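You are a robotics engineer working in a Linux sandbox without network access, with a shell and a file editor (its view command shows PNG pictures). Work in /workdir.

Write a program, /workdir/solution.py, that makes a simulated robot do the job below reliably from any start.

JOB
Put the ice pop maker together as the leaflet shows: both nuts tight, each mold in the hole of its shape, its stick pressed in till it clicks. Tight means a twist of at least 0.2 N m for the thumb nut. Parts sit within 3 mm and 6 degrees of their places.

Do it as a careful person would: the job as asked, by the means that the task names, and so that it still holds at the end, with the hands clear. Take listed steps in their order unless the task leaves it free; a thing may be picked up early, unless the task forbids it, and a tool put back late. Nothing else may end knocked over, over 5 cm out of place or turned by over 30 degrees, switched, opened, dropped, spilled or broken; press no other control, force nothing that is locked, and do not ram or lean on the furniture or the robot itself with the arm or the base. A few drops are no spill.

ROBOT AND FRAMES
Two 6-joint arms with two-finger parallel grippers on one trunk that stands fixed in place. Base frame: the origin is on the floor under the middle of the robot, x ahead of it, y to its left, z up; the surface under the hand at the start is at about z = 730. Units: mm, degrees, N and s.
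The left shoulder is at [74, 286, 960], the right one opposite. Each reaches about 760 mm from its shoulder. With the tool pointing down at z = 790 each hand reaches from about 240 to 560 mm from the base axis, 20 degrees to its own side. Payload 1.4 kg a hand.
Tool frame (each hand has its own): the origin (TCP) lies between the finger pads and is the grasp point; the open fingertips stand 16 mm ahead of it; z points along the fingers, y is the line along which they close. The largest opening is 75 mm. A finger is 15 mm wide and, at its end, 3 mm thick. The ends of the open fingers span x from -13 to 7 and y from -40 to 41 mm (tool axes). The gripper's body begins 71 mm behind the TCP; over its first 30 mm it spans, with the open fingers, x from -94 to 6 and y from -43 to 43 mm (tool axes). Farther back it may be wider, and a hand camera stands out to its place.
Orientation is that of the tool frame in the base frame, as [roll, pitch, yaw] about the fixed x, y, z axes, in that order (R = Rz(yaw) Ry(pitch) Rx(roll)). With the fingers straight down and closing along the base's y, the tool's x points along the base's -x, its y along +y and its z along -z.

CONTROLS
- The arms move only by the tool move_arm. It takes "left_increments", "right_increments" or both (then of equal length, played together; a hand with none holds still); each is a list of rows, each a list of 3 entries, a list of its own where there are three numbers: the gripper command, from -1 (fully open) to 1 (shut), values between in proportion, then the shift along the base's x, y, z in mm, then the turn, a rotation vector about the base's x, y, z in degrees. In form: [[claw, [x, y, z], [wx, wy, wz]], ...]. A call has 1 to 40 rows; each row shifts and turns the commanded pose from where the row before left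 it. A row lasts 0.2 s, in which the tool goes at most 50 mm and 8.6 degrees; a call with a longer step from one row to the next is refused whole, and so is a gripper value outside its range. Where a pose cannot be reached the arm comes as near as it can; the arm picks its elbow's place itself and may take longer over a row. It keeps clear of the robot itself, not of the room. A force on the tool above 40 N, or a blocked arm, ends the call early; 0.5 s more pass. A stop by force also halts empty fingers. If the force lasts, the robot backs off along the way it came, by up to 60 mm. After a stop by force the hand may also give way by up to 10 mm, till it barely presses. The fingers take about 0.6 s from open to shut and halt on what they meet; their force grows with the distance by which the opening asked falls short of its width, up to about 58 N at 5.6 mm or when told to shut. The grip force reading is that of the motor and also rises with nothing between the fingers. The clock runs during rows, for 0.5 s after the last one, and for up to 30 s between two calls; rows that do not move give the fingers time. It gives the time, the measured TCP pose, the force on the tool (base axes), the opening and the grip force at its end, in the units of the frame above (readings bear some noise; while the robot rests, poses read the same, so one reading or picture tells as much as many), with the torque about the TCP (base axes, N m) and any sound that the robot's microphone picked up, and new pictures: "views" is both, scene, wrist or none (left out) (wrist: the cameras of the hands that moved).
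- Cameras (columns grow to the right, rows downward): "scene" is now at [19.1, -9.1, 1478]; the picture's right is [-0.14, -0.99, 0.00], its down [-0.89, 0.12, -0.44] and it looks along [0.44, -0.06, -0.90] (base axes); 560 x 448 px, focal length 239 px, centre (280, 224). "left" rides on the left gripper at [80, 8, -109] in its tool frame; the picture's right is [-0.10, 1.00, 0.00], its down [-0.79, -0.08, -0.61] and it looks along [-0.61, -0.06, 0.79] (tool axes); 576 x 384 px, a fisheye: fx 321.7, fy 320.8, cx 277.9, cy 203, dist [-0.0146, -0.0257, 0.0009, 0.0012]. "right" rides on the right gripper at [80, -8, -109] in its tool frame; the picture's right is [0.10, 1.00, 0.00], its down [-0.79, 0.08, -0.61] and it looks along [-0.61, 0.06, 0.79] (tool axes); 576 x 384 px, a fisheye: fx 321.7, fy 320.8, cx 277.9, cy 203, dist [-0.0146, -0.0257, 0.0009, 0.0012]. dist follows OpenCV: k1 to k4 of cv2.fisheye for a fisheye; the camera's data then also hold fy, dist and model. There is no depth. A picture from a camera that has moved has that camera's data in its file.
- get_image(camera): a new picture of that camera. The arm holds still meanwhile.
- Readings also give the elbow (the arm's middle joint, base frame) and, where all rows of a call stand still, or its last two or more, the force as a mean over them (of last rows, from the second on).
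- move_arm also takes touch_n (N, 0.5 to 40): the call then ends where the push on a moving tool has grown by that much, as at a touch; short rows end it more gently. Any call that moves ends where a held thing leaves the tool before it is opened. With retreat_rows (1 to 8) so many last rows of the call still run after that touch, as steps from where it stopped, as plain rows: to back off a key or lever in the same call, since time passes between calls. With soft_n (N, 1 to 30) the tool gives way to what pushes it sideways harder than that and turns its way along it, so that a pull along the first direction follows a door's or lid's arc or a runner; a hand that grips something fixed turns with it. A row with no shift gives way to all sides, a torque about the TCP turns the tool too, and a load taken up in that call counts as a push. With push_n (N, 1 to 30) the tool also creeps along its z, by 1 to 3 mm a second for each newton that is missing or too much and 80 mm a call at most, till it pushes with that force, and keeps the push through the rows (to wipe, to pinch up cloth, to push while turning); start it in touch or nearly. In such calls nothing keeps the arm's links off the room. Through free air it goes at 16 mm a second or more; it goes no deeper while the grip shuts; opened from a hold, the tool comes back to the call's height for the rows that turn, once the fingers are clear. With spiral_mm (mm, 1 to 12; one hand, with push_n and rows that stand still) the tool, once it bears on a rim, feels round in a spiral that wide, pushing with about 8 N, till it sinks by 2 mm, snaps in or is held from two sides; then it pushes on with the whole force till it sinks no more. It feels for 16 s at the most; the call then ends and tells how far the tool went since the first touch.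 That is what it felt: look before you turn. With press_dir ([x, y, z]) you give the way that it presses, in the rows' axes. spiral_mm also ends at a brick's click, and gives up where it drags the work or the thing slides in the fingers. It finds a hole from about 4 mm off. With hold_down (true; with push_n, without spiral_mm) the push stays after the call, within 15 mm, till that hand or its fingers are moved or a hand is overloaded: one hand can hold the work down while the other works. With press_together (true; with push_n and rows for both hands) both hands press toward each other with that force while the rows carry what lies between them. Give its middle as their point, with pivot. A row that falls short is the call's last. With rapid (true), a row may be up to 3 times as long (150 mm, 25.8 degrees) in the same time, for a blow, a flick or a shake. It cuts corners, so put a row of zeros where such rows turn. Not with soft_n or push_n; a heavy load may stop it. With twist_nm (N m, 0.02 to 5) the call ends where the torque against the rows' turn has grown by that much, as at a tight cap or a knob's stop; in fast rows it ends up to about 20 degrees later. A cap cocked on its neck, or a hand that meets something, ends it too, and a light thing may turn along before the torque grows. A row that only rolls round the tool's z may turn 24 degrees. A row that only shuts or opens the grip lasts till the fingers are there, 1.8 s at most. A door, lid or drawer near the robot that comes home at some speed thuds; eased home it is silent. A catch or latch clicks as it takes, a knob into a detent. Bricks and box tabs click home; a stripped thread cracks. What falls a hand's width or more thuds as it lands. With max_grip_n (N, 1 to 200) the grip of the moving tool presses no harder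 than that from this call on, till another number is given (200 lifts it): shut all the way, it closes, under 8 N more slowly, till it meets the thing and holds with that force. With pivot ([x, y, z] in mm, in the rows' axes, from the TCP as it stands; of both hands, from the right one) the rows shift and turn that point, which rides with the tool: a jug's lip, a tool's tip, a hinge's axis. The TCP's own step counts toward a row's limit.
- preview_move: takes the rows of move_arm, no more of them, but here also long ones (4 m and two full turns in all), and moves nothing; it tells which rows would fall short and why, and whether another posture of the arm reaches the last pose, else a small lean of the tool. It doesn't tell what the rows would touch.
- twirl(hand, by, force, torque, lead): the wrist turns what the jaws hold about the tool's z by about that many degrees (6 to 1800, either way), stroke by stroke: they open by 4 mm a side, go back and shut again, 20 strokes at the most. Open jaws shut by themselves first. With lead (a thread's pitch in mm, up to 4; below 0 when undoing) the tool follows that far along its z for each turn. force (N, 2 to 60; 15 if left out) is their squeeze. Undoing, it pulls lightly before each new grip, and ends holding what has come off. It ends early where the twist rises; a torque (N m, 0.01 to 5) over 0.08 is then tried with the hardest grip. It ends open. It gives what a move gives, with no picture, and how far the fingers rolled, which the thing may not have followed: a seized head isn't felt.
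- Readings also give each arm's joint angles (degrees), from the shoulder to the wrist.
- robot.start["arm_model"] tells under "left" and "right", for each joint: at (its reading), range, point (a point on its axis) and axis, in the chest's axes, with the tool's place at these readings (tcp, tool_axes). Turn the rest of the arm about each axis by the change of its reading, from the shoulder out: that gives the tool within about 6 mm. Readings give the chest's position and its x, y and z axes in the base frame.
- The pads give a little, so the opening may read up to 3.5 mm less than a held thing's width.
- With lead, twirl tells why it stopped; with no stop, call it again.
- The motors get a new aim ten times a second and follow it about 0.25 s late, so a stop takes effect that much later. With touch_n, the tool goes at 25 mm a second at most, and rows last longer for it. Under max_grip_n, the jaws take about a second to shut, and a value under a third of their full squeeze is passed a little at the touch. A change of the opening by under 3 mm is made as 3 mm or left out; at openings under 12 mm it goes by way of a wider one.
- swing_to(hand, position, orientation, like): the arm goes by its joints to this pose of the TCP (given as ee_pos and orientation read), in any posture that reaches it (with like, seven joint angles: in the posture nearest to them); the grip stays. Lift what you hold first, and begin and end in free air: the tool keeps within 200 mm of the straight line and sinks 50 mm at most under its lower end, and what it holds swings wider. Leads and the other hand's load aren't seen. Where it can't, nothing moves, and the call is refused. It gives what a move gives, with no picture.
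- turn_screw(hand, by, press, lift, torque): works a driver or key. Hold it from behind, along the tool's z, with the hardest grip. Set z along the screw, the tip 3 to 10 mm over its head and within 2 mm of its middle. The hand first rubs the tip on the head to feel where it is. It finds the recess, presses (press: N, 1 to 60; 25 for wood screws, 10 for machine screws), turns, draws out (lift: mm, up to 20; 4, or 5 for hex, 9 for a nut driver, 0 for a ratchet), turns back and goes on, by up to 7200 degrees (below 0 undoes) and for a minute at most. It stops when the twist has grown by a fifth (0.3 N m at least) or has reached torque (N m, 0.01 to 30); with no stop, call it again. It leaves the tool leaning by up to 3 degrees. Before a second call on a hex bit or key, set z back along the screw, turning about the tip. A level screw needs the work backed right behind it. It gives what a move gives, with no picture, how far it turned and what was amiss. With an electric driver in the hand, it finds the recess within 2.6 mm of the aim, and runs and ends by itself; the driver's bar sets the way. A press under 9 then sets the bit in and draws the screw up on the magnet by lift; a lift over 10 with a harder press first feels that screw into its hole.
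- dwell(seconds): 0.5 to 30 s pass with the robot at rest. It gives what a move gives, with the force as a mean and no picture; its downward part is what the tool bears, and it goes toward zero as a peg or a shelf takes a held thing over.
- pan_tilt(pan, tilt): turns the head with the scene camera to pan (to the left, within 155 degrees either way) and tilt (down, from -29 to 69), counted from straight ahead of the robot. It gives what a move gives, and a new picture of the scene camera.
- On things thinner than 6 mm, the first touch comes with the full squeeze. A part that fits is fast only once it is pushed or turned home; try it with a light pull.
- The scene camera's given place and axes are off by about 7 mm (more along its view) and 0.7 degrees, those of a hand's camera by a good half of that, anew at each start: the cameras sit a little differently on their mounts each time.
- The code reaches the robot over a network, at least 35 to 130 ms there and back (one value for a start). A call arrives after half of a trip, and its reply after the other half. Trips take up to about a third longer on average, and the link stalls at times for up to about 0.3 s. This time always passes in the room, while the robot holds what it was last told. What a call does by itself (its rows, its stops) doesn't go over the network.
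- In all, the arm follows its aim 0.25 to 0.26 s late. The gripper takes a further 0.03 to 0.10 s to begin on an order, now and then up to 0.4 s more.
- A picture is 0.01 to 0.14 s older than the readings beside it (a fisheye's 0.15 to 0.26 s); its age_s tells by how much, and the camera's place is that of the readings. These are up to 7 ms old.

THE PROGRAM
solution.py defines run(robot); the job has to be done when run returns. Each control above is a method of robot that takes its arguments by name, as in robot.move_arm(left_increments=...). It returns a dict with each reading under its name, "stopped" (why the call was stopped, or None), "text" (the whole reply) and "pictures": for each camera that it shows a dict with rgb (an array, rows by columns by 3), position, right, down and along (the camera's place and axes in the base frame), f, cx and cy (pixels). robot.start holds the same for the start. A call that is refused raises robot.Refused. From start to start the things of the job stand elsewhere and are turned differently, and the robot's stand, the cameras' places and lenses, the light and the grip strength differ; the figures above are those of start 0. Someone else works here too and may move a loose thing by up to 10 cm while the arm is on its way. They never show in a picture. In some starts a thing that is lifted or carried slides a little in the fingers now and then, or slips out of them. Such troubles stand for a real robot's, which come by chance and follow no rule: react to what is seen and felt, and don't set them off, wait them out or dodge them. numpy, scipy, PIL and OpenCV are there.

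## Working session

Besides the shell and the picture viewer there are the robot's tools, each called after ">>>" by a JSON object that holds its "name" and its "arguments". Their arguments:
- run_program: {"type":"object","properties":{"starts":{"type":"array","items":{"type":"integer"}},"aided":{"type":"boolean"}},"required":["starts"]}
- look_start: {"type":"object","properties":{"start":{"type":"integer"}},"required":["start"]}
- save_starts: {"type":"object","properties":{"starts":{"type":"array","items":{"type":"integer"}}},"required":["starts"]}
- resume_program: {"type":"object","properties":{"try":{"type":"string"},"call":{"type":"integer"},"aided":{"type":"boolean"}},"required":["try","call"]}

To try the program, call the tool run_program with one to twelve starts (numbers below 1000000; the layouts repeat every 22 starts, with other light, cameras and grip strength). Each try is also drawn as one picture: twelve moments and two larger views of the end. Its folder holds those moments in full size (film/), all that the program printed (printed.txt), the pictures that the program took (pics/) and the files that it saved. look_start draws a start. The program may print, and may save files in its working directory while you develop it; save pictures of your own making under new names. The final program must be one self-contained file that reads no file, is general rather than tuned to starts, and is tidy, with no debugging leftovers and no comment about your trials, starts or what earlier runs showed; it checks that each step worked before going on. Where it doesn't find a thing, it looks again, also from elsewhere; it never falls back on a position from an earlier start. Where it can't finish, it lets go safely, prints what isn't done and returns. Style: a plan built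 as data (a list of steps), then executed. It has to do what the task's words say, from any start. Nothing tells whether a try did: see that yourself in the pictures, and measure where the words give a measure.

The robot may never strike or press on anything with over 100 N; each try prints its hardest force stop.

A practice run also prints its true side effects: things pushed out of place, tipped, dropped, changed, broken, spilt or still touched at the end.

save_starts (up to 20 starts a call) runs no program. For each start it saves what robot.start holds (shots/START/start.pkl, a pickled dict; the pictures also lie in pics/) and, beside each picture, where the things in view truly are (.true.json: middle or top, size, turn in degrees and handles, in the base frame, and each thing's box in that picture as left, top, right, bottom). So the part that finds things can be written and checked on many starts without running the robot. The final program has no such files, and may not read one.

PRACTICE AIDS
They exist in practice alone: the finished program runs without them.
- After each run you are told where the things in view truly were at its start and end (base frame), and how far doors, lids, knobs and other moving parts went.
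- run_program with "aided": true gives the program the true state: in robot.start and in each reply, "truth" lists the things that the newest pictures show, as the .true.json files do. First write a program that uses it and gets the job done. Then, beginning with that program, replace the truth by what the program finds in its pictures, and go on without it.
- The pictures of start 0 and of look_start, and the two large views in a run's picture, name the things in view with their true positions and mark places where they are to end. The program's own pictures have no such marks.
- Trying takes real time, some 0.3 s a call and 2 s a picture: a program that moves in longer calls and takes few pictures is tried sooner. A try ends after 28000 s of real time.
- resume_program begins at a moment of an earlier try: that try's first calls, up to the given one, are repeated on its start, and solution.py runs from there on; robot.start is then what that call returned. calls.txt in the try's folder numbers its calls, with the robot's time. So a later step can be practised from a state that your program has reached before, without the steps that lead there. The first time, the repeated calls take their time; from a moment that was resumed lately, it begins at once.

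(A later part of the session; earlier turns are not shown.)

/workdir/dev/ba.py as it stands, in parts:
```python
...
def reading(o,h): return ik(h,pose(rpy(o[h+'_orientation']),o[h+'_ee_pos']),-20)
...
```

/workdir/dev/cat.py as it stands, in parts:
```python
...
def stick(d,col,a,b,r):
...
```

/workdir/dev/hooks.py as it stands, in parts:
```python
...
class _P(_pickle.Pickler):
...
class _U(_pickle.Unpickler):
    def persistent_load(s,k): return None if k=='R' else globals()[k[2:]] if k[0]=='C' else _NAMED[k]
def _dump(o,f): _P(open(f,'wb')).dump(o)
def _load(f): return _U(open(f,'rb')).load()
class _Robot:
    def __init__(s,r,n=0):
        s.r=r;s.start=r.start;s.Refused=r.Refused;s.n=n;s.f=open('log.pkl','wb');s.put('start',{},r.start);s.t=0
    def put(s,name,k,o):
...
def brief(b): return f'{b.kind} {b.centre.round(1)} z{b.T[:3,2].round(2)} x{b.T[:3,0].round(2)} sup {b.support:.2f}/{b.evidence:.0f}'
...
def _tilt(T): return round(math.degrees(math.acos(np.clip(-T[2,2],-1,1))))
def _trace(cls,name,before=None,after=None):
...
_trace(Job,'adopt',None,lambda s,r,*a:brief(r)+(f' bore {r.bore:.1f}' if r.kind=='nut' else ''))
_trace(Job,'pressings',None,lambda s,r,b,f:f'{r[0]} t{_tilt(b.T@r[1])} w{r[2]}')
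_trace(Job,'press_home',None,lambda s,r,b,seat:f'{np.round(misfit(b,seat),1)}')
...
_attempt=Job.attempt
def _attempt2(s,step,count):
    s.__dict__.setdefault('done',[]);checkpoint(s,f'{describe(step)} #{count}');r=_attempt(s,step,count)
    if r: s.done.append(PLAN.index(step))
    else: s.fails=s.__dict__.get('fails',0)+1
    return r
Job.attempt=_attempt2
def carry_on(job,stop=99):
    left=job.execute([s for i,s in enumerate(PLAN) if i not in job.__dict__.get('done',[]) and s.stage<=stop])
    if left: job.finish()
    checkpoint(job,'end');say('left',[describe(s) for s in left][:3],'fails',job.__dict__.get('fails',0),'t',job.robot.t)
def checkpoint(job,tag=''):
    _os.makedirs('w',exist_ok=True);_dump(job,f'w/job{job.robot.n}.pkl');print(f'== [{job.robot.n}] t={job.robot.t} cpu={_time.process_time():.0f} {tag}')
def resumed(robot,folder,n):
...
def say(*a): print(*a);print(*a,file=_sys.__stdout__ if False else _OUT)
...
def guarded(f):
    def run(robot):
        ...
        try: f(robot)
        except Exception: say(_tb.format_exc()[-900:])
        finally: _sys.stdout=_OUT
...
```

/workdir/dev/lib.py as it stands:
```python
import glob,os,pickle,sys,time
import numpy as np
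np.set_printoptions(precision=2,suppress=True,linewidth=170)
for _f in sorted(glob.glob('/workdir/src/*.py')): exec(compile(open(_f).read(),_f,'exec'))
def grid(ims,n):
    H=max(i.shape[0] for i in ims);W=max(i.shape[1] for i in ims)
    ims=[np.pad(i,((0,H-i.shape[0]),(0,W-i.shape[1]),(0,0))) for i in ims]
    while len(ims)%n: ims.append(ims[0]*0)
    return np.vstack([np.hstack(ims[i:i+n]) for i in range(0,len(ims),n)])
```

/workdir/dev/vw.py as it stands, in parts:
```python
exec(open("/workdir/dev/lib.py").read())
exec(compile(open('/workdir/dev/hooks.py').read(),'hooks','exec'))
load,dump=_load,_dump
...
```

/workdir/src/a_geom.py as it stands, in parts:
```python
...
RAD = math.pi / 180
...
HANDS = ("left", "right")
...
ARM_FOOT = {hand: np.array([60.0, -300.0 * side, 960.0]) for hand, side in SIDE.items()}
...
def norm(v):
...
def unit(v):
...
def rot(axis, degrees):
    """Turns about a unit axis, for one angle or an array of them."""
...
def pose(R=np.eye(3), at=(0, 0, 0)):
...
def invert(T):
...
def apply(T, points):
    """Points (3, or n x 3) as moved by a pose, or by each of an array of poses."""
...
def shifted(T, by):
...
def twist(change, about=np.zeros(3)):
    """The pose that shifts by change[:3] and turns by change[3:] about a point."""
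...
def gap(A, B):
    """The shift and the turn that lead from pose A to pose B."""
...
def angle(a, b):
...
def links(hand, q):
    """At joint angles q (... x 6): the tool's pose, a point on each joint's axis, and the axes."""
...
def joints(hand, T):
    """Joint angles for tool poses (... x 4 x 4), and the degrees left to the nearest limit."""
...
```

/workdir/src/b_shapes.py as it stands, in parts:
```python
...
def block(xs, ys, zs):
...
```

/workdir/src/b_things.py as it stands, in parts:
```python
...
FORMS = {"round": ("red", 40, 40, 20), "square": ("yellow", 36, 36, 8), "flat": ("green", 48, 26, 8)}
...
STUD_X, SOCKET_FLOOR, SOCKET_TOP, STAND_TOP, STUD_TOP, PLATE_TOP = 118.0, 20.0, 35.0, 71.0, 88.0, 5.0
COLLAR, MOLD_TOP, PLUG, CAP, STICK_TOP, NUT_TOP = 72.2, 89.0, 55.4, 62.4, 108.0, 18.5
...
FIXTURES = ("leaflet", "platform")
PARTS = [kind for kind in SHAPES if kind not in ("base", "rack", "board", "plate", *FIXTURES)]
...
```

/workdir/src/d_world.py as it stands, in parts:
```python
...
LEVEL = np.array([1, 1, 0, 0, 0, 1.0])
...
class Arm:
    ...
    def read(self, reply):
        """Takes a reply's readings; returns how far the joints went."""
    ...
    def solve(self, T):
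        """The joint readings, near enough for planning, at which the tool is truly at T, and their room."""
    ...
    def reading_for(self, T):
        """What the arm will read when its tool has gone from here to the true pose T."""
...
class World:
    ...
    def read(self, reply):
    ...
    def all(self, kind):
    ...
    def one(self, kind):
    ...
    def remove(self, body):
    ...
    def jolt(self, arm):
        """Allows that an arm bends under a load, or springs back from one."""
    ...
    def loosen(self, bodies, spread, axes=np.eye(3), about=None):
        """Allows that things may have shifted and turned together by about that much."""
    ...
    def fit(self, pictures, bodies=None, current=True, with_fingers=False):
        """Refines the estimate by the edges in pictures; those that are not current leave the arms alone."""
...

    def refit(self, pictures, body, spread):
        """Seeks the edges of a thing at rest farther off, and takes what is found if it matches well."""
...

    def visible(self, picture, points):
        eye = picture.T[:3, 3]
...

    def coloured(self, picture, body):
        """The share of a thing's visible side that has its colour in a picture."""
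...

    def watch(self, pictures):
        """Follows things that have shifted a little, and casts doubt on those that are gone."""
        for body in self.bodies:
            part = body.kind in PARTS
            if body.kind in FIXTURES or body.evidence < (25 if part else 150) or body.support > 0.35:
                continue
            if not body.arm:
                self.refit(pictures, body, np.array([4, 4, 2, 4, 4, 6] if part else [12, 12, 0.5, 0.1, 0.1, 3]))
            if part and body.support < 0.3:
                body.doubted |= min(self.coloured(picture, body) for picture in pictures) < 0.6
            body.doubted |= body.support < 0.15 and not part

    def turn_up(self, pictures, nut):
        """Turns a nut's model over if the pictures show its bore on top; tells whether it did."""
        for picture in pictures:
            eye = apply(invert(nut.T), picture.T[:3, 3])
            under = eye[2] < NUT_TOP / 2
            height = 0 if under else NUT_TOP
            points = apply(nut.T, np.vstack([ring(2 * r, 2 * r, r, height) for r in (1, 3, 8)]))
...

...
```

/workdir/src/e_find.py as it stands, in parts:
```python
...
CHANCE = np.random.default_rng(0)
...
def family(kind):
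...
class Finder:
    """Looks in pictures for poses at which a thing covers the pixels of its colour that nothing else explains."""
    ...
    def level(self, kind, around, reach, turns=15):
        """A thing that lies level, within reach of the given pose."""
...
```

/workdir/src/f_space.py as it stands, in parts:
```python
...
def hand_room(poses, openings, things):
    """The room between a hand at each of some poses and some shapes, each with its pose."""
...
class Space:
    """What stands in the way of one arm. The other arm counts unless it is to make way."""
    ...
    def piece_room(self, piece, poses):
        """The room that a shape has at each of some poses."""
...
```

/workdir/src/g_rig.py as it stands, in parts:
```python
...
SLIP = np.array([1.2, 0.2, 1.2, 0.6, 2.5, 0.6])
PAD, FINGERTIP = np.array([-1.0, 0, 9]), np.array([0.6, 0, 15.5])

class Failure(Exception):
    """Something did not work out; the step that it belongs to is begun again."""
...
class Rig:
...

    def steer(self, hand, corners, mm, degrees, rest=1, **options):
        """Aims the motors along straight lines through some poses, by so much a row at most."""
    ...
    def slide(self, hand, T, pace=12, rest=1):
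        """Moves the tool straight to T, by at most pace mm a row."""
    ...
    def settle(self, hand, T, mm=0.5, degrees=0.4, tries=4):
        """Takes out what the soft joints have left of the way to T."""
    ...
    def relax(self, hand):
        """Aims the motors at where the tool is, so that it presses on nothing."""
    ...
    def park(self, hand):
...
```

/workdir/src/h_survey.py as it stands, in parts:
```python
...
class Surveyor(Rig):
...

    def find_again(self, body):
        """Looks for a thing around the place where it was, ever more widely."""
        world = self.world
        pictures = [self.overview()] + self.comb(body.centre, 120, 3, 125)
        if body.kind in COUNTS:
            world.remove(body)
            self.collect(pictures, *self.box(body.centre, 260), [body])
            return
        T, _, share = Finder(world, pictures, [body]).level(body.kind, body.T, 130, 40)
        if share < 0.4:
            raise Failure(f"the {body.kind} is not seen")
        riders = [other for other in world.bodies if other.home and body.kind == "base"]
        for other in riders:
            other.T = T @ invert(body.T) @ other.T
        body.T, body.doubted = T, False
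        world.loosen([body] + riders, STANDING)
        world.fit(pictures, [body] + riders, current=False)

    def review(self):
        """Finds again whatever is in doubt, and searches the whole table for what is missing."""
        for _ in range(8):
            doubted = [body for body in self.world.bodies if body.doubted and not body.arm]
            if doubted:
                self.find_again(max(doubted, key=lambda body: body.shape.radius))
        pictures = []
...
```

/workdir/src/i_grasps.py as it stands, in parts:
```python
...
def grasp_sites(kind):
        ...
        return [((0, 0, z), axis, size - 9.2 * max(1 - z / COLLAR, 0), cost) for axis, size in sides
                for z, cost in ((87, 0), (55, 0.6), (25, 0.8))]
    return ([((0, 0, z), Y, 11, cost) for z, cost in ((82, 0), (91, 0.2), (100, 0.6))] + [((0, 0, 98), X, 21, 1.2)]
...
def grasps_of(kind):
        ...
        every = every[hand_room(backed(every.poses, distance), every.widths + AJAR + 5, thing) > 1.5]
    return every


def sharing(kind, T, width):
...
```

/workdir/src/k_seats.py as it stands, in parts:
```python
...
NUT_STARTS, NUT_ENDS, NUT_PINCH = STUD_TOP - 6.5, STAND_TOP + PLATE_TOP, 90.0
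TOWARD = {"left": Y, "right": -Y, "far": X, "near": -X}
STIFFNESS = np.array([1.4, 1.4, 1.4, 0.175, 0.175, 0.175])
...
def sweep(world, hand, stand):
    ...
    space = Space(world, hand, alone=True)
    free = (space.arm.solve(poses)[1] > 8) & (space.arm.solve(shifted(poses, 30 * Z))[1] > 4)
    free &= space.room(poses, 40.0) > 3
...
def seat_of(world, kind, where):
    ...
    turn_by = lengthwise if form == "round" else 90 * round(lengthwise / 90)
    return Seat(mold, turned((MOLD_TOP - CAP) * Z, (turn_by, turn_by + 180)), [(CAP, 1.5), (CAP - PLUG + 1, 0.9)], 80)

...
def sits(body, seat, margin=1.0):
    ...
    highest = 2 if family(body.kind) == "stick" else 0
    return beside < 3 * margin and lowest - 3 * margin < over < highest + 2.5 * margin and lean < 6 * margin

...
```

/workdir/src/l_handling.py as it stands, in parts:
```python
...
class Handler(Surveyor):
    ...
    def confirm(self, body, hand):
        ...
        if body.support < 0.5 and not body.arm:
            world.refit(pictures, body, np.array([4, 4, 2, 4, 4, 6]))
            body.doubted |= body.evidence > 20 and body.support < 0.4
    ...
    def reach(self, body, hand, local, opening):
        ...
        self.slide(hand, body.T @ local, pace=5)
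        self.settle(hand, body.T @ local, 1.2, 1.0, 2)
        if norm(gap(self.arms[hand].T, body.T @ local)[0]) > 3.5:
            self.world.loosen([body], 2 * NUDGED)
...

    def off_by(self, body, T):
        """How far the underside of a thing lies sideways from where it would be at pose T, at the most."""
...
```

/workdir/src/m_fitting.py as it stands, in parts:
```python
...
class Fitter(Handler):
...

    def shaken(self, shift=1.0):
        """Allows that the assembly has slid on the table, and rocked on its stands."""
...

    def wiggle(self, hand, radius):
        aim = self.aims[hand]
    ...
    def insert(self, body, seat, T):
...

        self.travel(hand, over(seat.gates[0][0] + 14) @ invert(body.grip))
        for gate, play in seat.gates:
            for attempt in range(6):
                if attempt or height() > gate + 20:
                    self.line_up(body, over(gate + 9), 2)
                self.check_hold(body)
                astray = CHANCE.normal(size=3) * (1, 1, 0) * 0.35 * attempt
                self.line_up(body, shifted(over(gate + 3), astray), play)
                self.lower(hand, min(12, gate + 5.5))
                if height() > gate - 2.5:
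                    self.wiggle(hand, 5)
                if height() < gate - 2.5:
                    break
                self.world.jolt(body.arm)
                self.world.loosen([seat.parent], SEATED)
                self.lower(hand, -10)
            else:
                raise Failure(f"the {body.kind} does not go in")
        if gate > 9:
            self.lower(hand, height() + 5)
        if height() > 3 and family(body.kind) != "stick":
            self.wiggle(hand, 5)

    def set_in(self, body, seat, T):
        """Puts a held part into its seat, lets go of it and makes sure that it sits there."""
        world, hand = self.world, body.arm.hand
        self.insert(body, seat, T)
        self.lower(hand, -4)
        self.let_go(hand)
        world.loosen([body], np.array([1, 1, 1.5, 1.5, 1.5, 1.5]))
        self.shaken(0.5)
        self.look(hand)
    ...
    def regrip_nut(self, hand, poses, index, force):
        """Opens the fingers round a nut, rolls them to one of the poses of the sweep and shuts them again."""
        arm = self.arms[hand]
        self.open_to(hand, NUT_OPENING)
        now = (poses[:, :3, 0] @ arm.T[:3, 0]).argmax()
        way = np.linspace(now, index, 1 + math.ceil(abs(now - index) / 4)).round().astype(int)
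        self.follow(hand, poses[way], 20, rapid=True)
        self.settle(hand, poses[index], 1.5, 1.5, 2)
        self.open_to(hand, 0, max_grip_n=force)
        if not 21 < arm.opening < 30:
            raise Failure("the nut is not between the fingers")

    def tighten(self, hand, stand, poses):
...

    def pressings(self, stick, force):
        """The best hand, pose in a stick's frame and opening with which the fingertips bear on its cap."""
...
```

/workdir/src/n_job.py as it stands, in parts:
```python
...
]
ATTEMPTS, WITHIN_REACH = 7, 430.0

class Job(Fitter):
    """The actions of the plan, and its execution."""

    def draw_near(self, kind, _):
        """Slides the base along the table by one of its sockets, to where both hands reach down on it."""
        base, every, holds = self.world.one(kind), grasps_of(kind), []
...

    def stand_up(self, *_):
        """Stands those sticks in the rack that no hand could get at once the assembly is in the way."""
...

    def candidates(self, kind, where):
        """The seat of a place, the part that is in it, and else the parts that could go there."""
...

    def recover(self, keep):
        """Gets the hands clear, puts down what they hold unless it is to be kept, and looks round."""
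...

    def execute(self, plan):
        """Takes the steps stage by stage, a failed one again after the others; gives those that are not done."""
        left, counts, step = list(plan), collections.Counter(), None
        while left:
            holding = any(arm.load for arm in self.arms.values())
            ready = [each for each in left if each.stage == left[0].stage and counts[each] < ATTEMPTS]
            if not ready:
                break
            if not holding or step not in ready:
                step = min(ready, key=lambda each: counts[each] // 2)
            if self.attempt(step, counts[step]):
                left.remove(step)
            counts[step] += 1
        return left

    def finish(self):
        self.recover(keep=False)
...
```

```bash
cd /workdir && python3 - <<'E'
def sub(p,a,b,n=1):
    s=open(p).read();assert s.count(a)>=1,(p,a);open(p,'w').write(s.replace(a,b) if n==0 else s.replace(a,b,n))
def cut(p,a,b,new):
    s=open(p).read();i=s.index(a);j=s.index(b,i) if b else len(s);open(p,'w').write(s[:i]+new+s[j:])
open('dev/ed.py','w').write('''def sub(p,a,b,n=1):
    p='/workdir/src/'+p+'.py' if '/' not in p else p
    s=open(p).read();assert s.count(a)>=1,(p,a);open(p,'w').write(s.replace(a,b) if n==0 else s.replace(a,b,n))
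def cut(p,a,b,new):
    p='/workdir/src/'+p+'.py' if '/' not in p else p
    s=open(p).read();i=s.index(a);j=s.index(b,i) if b else len(s);open(p,'w').write(s[:i]+new+s[j:])
''')
E
cd dev && python3 - <<'E'
from ed import *
# --- world
cut('d_world','    def refit(','    def visible(','''    def refit(self, pictures, body):
        """Seeks the edges of a thing at rest farther off, and takes what is found if it matches well."""
        part, start, least, P = body.kind in PARTS, body.T, body.evidence / 2, self.P.copy()
        best = max(body.support, 0.55), start, body.support, body.evidence, P
        for shift in [np.zeros(3)] if part else block((0, -35, 35), (0, -25, 25), (0,)):
            self.P = P.copy()
            self.put(body, shifted(start, shift), np.array([4, 4, 2, 4, 4, 6] if part else [12, 12, 0.5, 0.1, 0.1, 3]))
            self.fit(pictures, [body], current=False)
            if body.support > best[0] and body.evidence >= least:
                best = body.support, body.T, body.support, body.evidence, self.P
        _, body.T, body.support, body.evidence, self.P = best

    def built(self):
        return [body for body in self.bodies if body.home]

    def shake(self, amount=1.0):
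        """Allows that the assembly has slid on the table, and rocked on its stands."""
        base, built = self.one("base"), self.built()
        self.loosen([base] + built, amount * np.array([1, 1, 0.05, 0.02, 0.02, 0.5]))
        self.loosen(built, amount * np.array([0.4, 0.4, 0.15, 0.5, 0.2, 0.1]), base.T[:3, :3], base.centre)
        for body in built:
            self.loosen([body], np.full(6, 0.15 * math.sqrt(amount)))

''')
cut('d_world','    def watch(','    def turn_up(','''    def watch(self, pictures):
        """Follows things that have shifted a little, and casts doubt on those that are gone."""
        for _ in range(2):
            evidence = sum(body.evidence for body in self.built())
            if evidence > 60 and sum(body.support * body.evidence for body in self.built()) < 0.5 * evidence:
                self.shake(6)
                self.fit(pictures, [self.one("base")] + self.built())
        for body in self.bodies:
            part = body.kind in PARTS
            if body.kind in FIXTURES or body.evidence < (25 if part else 150) or body.support > 0.35:
                continue
            if not body.arm:
                self.refit(pictures, body)
            if part and body.support < 0.3:
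                body.doubted |= min(self.coloured(picture, body) for picture in pictures) < 0.6
            body.doubted |= body.support < 0.15 and not part

''')
sub('l_handling','world.refit(pictures, body, np.array([4, 4, 2, 4, 4, 6]))','world.refit(pictures, body)')
# --- rig
cut('g_rig','        arm = self.arms[hand]\n        shift, rotation = gap(arm.reading, arm.reading_for(T))','    def steer(','''        arm = self.arms[hand]
        goal, lag = joints(hand, arm.reading_for(T))[0], joints(hand, self.aims[hand])[0] - arm.q
        moving = 1 - np.exp(-abs(goal - arm.q) / 0.3)
        return links(hand, goal + lag + moving * (FRICTION * np.sign(goal - arm.q) - FADING * lag))[0]

    def strain(self, hand):
        """How far below the tool its motors are aimed."""
        return self.arms[hand].reading[2, 3] - self.aims[hand][2, 3]

''')
sub('g_rig','PAD, FINGERTIP =','''# By so many degrees a joint comes to rest short of its aim, while so much of its former lag is lost.
FRICTION, FADING = np.array([0.17, 0.35, 0.27, 0.24, 0.2, 0.16]), np.array([0.4, 0.5, 0.55, 0.2, 0.1, 0.1])
PAD, FINGERTIP =''')
# --- grasps
sub('i_grasps','((87, 0), (55, 0.6), (25, 0.8))','((87, 0), (89.5, 0.25), (55, 0.6), (25, 0.8))')
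sub('i_grasps','''> 1.5]
    return every
''','''> 1.5]
    for astray in (2.5, 4.5):
        rooms = [hand_room(every.poses @ pose(at=astray * way), every.widths + 4, thing)
                 for way in rot(Y, (-90, -45, 0, 45, 90)) @ Z]
        every.costs += 0.6 * (np.min(rooms, 0) < 0.5)
    return every
''')
# --- seats
sub('k_seats','> 8) & (space.arm.solve(shifted(poses, 30 * Z))[1] > 4)','> 6) & (space.arm.solve(shifted(poses, 30 * Z))[1] > 2)')
sub('k_seats','''    return Seat(mold, turned((MOLD_TOP - CAP) * Z, (turn_by, turn_by + 180)), [(CAP, 1.5), (CAP - PLUG + 1, 0.9)], 80)''',
'''    gates = [(CAP, 1.5)] + [(WAIST, 1.0)] * (form == "flat") + [(CAP - PLUG + 1, 0.9)]
    return Seat(mold, turned((MOLD_TOP - CAP) * Z, (turn_by, turn_by + 180)), gates, 80)''')
sub('k_seats','TOWARD =','WAIST = 27.0  # A flat mold narrows inside where a stick has so far still to go.\nTOWARD =')
sub('k_seats','return beside < 3 * margin and','return beside < 6 * margin and')
# --- handling
sub('l_handling','''        self.settle(hand, body.T @ local, 1.2, 1.0, 2)
        if norm(gap(self.arms[hand].T, body.T @ local)[0]) > 3.5:''','''        self.settle(hand, body.T @ local, 1.5, 1.2, 4)
        if norm(gap(self.arms[hand].T, body.T @ local)[0]) > 3.5:''')
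cut('l_handling','    def off_by(',None,'''    def off_by(self, body, T, level):
        """How far a thing lies sideways from where it would be at pose T, from its underside up to a level."""
        low, high = body.shape.solids[0].low, body.shape.solids[0].high
        corners = block((low[0], high[0]), (low[1], high[1]), (0, level)) * (0.85, 0.5, 1)
        return norm((apply(body.T, corners) - apply(T, corners))[:, :2]).max()

    def line_up(self, body, T, within, level=0.0, tries=6):
        """Brings a held thing to T, until it lies no more than so far to the side or meets something below."""
        hand = body.arm.hand
        while tries:
            above = max(body.T[2, 3] - T[2, 3] - 12, 0)
            self.slide(hand, shifted(T, above * Z) @ invert(body.grip), pace=6)
            tries -= 0.25 if above else min(tries, 1)
            if self.strain(hand) > 7 or self.off_by(body, T, level) < within and abs(body.T[2, 3] - T[2, 3]) < 2:
                break

    def lower(self, hand, depth):
        """Aims the tool so much lower, less by what it presses on something already."""
        depth -= max(self.strain(hand) - 4, 0)
        self.steer(hand, [shifted(self.aims[hand], -depth * Z)], 3, 9)
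''')
sub('l_handling','        while tries:\n','        while tries > 0:\n')
sub('l_handling','tries -= 0.25 if above else min(tries, 1)','tries -= 0.25 if above else 1')
# --- fitting
cut('m_fitting','    def shaken(','    def wiggle(','')
sub('m_fitting','self.shaken(','world.shake(',0)
cut('m_fitting','        self.travel(hand, over(seat.gates','    def set_in(','''        self.travel(hand, over(seat.gates[0][0] + 14) @ invert(body.grip))
        for gate, play in seat.gates:
            for attempt in range(6):
                if attempt or height() > gate + 20:
                    self.line_up(body, over(gate + 9), 2)
                self.check_hold(body)
                astray = CHANCE.normal(size=3) * (1, 1, 0) * 0.35 * attempt
                self.line_up(body, shifted(over(gate + 3), astray), play, seat.gates[0][0] - gate)
                self.lower(hand, min(10, gate + 4))
                if height() > gate - 2.5:
                    self.wiggle(hand, 5)
                if height() < gate - 2.5:
                    break
                self.world.jolt(body.arm)
                self.world.loosen([seat.parent], SEATED)
                self.lower(hand, -10)
            else:
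                raise Failure(f"the {body.kind} does not go in")
        if gate > 9:
            self.line_up(body, over(4), 2, tries=1)
        if height() > 1:
            self.lower(hand, min(height(), 6) + 4)
        if height() > 3 and family(body.kind) != "stick":
            self.wiggle(hand, 5)

''')
sub('m_fitting','''        self.lower(hand, -4)
        self.let_go(hand)''','''        self.lower(hand, 0)
        self.let_go(hand)''')
sub('m_fitting','''        self.lower(hand, -4)
        self.world.jolt(nut.arm)''','''        self.lower(hand, 0)
        self.world.jolt(nut.arm)''')
cut('m_fitting','    def pressings(',None,'''    def pressing(self, body, sites, force):
        """The best hand, pose in a thing's frame and opening with which the fingertips bear on one of some sites."""
        options, tips = [], block((-4.5, 5.8), (0,), FINGERTIP[2:])
        for (point, axis, opening, cost), side, lean in itertools.product(sites, (1, -1), range(-40, 41, 5)):
            along_fingers = rot(axis, lean) @ -Z
            R = np.c_[np.cross(side * axis, along_fingers), side * axis, along_fingers]
            lowest = min(tips @ R.T, key=lambda tip: tip[2]) if lean else R @ FINGERTIP
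            options.append((pose(R, point - lowest), opening, cost + (lean / 40) ** 2))
        every = Grasps(*map(np.array, zip(*options)))
        poses, best = body.T @ every.poses, (np.inf,)
        for hand in HANDS:
            space = Space(self.world, hand, [body], alone=True)
            costs = hardship(space, [backed(poses, distance) for distance in (0, 25, STAND_OFF)], every.widths)
            q, strained = space.arm.solve(poses)[0], straining(hand, poses, force)
            costs += every.costs + norm(strained - q) / 15 + self.whim * CHANCE.random(len(costs))
            costs[joints(hand, links(hand, strained)[0])[1] < 3] = np.inf
            if costs.min() < best[0]:
                best = costs.min(), hand, every.poses[costs.argmin()], every.widths[costs.argmin()]
        if len(best) == 1:
            raise Failure(f"no hand can press on the {body.kind}")
        return best[1:]

    def press(self, body, sites, way, forces):
        """Pushes on a thing with the fingertips, ever harder till it clicks; gives the last force."""
        hand, local, opening = self.pressing(body, sites, forces[-1] * way)
        world, arm, snaps = self.world, self.arms[hand], self.snaps
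        self.reach(body, hand, shifted(local, 4 * Z), opening)
        self.lower(hand, 7)
        start, touch = self.aims[hand], arm.T
        for force in forces:
            through = self.steer(hand, [links(hand, straining(hand, start, force * way))[0]], 7, 2, 2)
            if self.snaps > snaps or not through or norm(gap(touch, arm.T)[0]) > 16:
                break
        self.steer(hand, [start], 20, 5)
        self.slide(hand, backed(arm.T, STAND_OFF), pace=8)
        world.jolt(arm)
        world.shake(2)
        if family(body.kind) == "stick":
            world.loosen([body], np.array([0.5, 0.5, 2, 1, 1, 1]))
        self.look(hand)
        return force

    def press_home(self, stick, seat):
        """Pushes on a stick's cap at both sides of the handle, and a little inward lest the assembly tip."""
        plate, snaps = self.world.one("plate"), self.snaps
        inward = -plate.T[:3, 1] * np.sign(apply(invert(plate.T), stick.centre)[1])
        sites = [((CAP + 4) * Z, X, 27, 0), ((CAP + 4) * Z, Y, 17, 1)]
        force = self.press(stick, sites, unit(0.2 * inward - Z), (8, 14, 20, 25, 30, 34, 37))
        if self.snaps == snaps and (misfit(stick, seat)[1] > 0.8 or force < 30):
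            raise Failure(f"the {stick.kind} does not click")

    def straighten(self):
        """Presses the plate level again, if the stands have rocked in their sockets and stuck there."""
        base, plate = self.world.one("base"), built_in(self.world, "plate", "top")
        for ends in ((1, -1), (1,), (-1,), ()):
            rise = plate.T[:3, 1] @ base.T[:3, 2]
            if abs(rise) < 2.2 * RAD:
                return
            sites = [(np.array([end * 112, 25 * np.sign(rise), PLATE_TOP]), axis, 3, 0)
                     for end in ends for axis in rot(Z, range(0, 180, 30)) @ X]
            if sites:
                self.press(plate, sites, -Z, (8, 16, 22))
        raise Failure("the plate does not lie level")
''')
# --- survey
cut('h_survey','    def find_again(','    def review(','''    def find_again(self, body):
        """Looks for a thing around the place where it was, ever more widely."""
        world = self.world
        riders = world.built() if body.kind == "base" else []
        if body.home or riders:
            world.shake(6)
        pictures = [self.overview()] + self.comb(body.centre, 120, 3, 125)
        world.fit(pictures, [body], current=False)
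        if body.support > 0.55 and body.evidence > 40:
            body.doubted = False
        elif body.kind in COUNTS:
            world.remove(body)
            self.collect(pictures, *self.box(body.centre, 260), [body])
        else:
            T, _, share = Finder(world, pictures, [body]).level(body.kind, body.T, 130, 40)
            if share < 0.4:
                raise Failure(f"the {body.kind} is not seen")
            for other in riders:
                other.T = T @ invert(body.T) @ other.T
            body.T, body.doubted = T, False
            world.loosen([body] + riders, STANDING)
            world.fit(pictures, [body] + riders, current=False)

''')
# --- job
sub('n_job','ATTEMPTS, WITHIN_REACH = 7, 430.0','ATTEMPTS, WITHIN_REACH = 7, 440.0')
cut('n_job','    def draw_near(','    def stand_up(','''    def pull_for(self, base):
        """The shift that brings the base's sockets to where a hand reaches down on them, and the one that needs it."""
        space = Space(self.world, "left", [base], alone=True)
        space.floor -= 50
        farthest_pull = min(self.world.table[0, 0] + 70 - base.T[0, 3], 0)
        shifts = block(np.arange(0, farthest_pull - 1, -10), (0, -15, 15, 30, 45), (0,))
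        sockets = apply(base.T, block((STUD_X, -STUD_X), (0,), (0,))) + shifts[:, None]
        beyond = np.min([norm((sockets - foot)[..., :2]) for foot in ARM_FOOT.values()], 0) - WITHIN_REACH
        beyond = np.maximum(beyond, sockets[..., 0] - WITHIN_REACH).clip(0)
        rooms = np.array([space.piece_room(base.shape, shifted(base.T, along([by], 20))).min() for by in shifts])
        costs = 4 * beyond.max(1) + norm(shifts * (0.5, 1, 0)) + 8 * (min(rooms[0], 20) - rooms).clip(0)
        best = costs.argmin() if costs[0] - costs.min() > 35 else 0
        return shifts[best], sockets[0, beyond[0].argmax()]

    def drag(self, base, socket, by):
        """Slides the base along the table by one of its sockets."""
        every, holds = grasps_of(base.kind), []
        poses = base.T @ every.poses
        stages = [poses, backed(poses, STAND_OFF), shifted(poses, by / 2), backed(shifted(poses, by), 50),
                  shifted(poses, by)]
        for hand in HANDS:
            costs = hardship(Space(self.world, hand, [base], alone=True), stages, every.widths + AJAR)
            costs += every.costs + poses[:, 2, 2] + norm(poses[:, :3, 3] - socket) / 100
            costs += self.whim * CHANCE.random(len(costs))
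            holds += [Hold(hand, every.poses[i], every.widths[i], costs[i]) for i in best_of(costs, poses, 1)]
        if not holds:
            raise Failure("no hand reaches the base")
        hold = min(holds, key=lambda hold: hold.cost)
        hand, arm = hold.hand, self.arms[hold.hand]
        self.pinch(base, hold)
        start = arm.T
        for pace in (6, 3):
            self.slide(hand, shifted(start, by), pace)
        base.T = twist(np.concatenate(gap(start, arm.T)) * LEVEL, start[:3, 3]) @ base.T
        self.world.loosen([base], np.array([2, 2, 0.1, 0.05, 0.05, 3]), about=arm.T[:3, 3])
        self.relax(hand)
        self.let_go(hand)
        self.look(hand)
        self.expect_no_surprise()

    def draw_near(self, kind, _):
        base = self.world.one(kind)
        for _ in range(3):
            by, socket = self.pull_for(base)
            if not by.any():
                break
            self.drag(base, socket, by)

''')
cut('n_job','    def candidates(','    def recover(','''    def occupant(self, kind, where):
        """The part that is in a place, if there is one."""
        bodies = self.world.all(kind)
        if all(body.home != where for body in bodies):
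            with contextlib.suppress(Failure):
                seat = seat_of(self.world, kind, where)
                for body in [body for body in bodies if not body.home and not body.arm and sits(body, seat)][:1]:
                    body.home = where
        return next((body for body in bodies if body.home == where), None)

    def spares(self, kind):
        bodies = [body for body in self.world.all(kind) if not body.home]
        if not bodies:
            raise Failure(f"no {kind} is found")
        return bodies

    def place(self, kind, where):
        if kind.split()[0] in FORMS and not any(arm.load for arm in self.arms.values()):
            self.straighten()
        seat, body = seat_of(self.world, kind, where), self.occupant(kind, where)
        if not body:
            body, T = self.fetch(self.spares(kind), seat)
            self.set_in(body, seat, T)
            body.home = where
        return body, seat

    def screw(self, kind, where):
        seat, nut = seat_of(self.world, kind, where), self.occupant(kind, where)
        if nut:
            hand = max(HANDS, key=lambda hand: len(sweep(self.world, hand, seat.parent)))
        else:
            nut, _ = self.fetch(self.spares(kind), seat)
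            hand = nut.arm.hand
            self.start_nut(nut, seat)
            nut.home = where
        self.screw_down(nut, seat, hand)

    def plug(self, kind, where):
        self.press_home(*self.place(kind, where))

    def inspect(self, *_):
        """Looks the assembly over from both sides, and makes sure that every part is still in its place."""
        world = self.world
        world.shake()
        points = apply(world.one("plate").T, block(np.linspace(-120, 120, 7), (-43, 43), (25,)))
        for hand in HANDS:
            self.scan(hand, points, 2, flattest=70)
        self.expect_no_surprise()
        self.straighten()
        for body in world.built():
            if body.kind.split()[0] in FORMS and not sits(body, seat_of(world, body.kind, body.home), 1.5):
                body.home = None
                raise Failure(f"a {body.kind} has come out of its place")
        for hand in HANDS:
            self.park(hand)

''')
cut('n_job','    def execute(','    def finish(','''    def execute(self, plan):
        """Takes the steps stage by stage, a failed one again after the others; gives those that are not done."""
        counts, step = collections.Counter(), None
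        while True:
            self.done = [each for each in self.done if not each.where or self.occupant(each.kind, each.where)]
            left = [each for each in plan if each not in self.done]
            ready = [each for each in left if each.stage == left[0].stage and counts[each] < ATTEMPTS]
            if not ready:
                return left
            if step not in ready or not any(arm.load for arm in self.arms.values()):
                step = min(ready, key=lambda each: counts[each] // 2)
            if self.attempt(step, counts[step]):
                self.done.append(step)
            counts[step] += 1

''')
sub('n_job','''    """The actions of the plan, and its execution."""
''','''    """The actions of the plan, and its execution."""

    done = ()
''')
H='/workdir/dev/hooks.py'
sub(H,"_trace(Job,'pressings',None,lambda s,r,b,f:","_trace(Job,'drag',lambda s,b,k,by:by,lambda s,r,b,*a:brief(b))\n_trace(Job,'pressing',None,lambda s,r,b,si,f:")
cut(H,'def _attempt2','def checkpoint','''def _attempt2(s,step,count):
    checkpoint(s,f'{describe(step)} #{count}');r=_attempt(s,step,count)
    if not r: s.fails=s.__dict__.get('fails',0)+1
    if s.__dict__.get('fails',0)>MAXFAILS: raise RuntimeError('too many failures')
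    return r
Job.attempt=_attempt2
MAXFAILS=14
def carry_on(job,stop=99):
    left=job.execute([s for s in PLAN if s.stage<=stop])
    if left: job.finish()
    checkpoint(job,'end');say('left',[describe(s) for s in left][:3],'fails',job.__dict__.get('fails',0),'t',job.robot.t)
''')
sub(H,"def _dump(o,f): _P(open(f,'wb')).dump(o)","def _dump(o,f):\n    d=o.__dict__.get('done') if isinstance(o,Job) else None\n    if d: o.done=[PLAN.index(x) for x in d]\n    _P(open(f,'wb')).dump(o)\n    if d: o.done=d")
sub(H,"def _load(f): return _U(open(f,'rb')).load()","def _load(f):\n    o=_U(open(f,'rb')).load()\n    if isinstance(o,Job): o.done=[PLAN[i] for i in o.done]\n    return o")
sub(H,"say(_tb.format_exc()[-900:])","print(_tb.format_exc());say(_tb.format_exc()[-200:])")
E
grep -n "world.shake" ../src/m_fitting.py; cat > t45.py <<'E'
from vw import *
for k in PARTS+['plate','base']:
    t=time.time();g=grasps_of(k);print(k,len(g.costs),np.percentile(g.costs,(0,10,50,100)),'%.1f'%(time.time()-t))
g=grasps_of('round mold');print([(round(apply(T,PAD)[2],1),_tilt(T) if 0 else round(angle(T[:3,2],-Z)),round(c,2)) for T,c in zip(g.poses,g.costs) if T[0,1]>.99 and T[1,2]>=0 and apply(T,PAD)[2]>80])
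for s in (0,3,4,6,8,9):
    job=Job.__new__(Job);job.world=load(f'worlds/{s}.pkl');t=time.time();print(s,job.world.one('base').T[:3,3],job.pull_for(job.world.one('base')),time.time()-t)
E
python3 t45.py
```

```text
57:        world.shake(0.5)
117:            world.shake()
123:                world.shake(2)
164:        world.shake(2)
stand 530 [0.   0.33 0.9  2.17] 0.9
nut 864 [0.  0.  0.6 1.2] 1.7
round mold 709 [0.   0.25 0.6  1.8 ] 1.4
square mold 215 [0.  0.  0.6 1.8] 0.3
flat mold 213 [0.  0.  0.6 1.8] 0.4
round stick 395 [0.  0.2 1.  2.6] 0.8
square stick 395 [0.  0.2 1.  2.4] 0.8
flat stick 390 [0.  0.2 1.  2.2] 0.7
plate 46 [1.1 1.1 2.1 2.7] 0.2
base 73 [0.6 1.1 1.7 1.7] 0.3
[(np.float64(87.0), 0, np.float64(0.0)), (np.float64(87.0), 15, np.float64(0.0)), (np.float64(87.0), 30, np.float64(0.6)), (np.float64(87.0), 45, np.float64(0.6)), (np.float64(87.0), 60, np.float64(0.6)), (np.float64(89.5), 0, np.float64(0.25)), (np.float64(89.5), 15, np.float64(0.25)), (np.float64(89.5), 30, np.float64(0.25)), (np.float64(89.5), 45, np.float64(0.25)), (np.float64(89.5), 60, np.float64(0.25)), (np.float64(89.5), 75, np.float64(1.45))]
0 [438.67 -54.26 730.27] (array([0., 0., 0.]), array([438.56,  63.74, 730.28])) 0.20727229118347168
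3 [564.79 -65.94 730.4 ] (array([-140.,    0.,    0.]), array([ 567.99, -183.9 ,  730.4 ])) 0.13299918174743652
4 [540.6  -18.07 730.29] (array([-100.,    0.,    0.]), array([540.7 ,  99.93, 730.28])) 0.18953824043273926
6 [467.64 -52.46 730.16] (array([-40.,   0.,   0.]), array([467.02,  65.53, 730.11])) 0.15110063552856445
8 [488.07  24.75 729.98] (array([-50.,   0.,   0.]), array([488.17, 142.75, 729.92])) 0.20610761642456055
9 [542.93 -64.31 730.06] (array([-120.,    0.,    0.]), array([543.  ,  53.69, 730.04])) 0.1542952060699463
```

```bash
cd /workdir && wc -l src/*.py && ls runs | tail -5
```

```text
   154 src/a_geom.py
   147 src/b_shapes.py
   101 src/b_things.py
   174 src/c_camera.py
   430 src/d_world.py
   184 src/e_find.py
   121 src/f_space.py
   199 src/g_rig.py
   156 src/h_survey.py
   100 src/i_grasps.py
   243 src/j_planner.py
    85 src/k_seats.py
   178 src/l_handling.py
   190 src/m_fitting.py
   194 src/n_job.py
     8 src/o_run.py
  2664 total
017_start9
018_start9
019_start9
020_start0
020_start9
```

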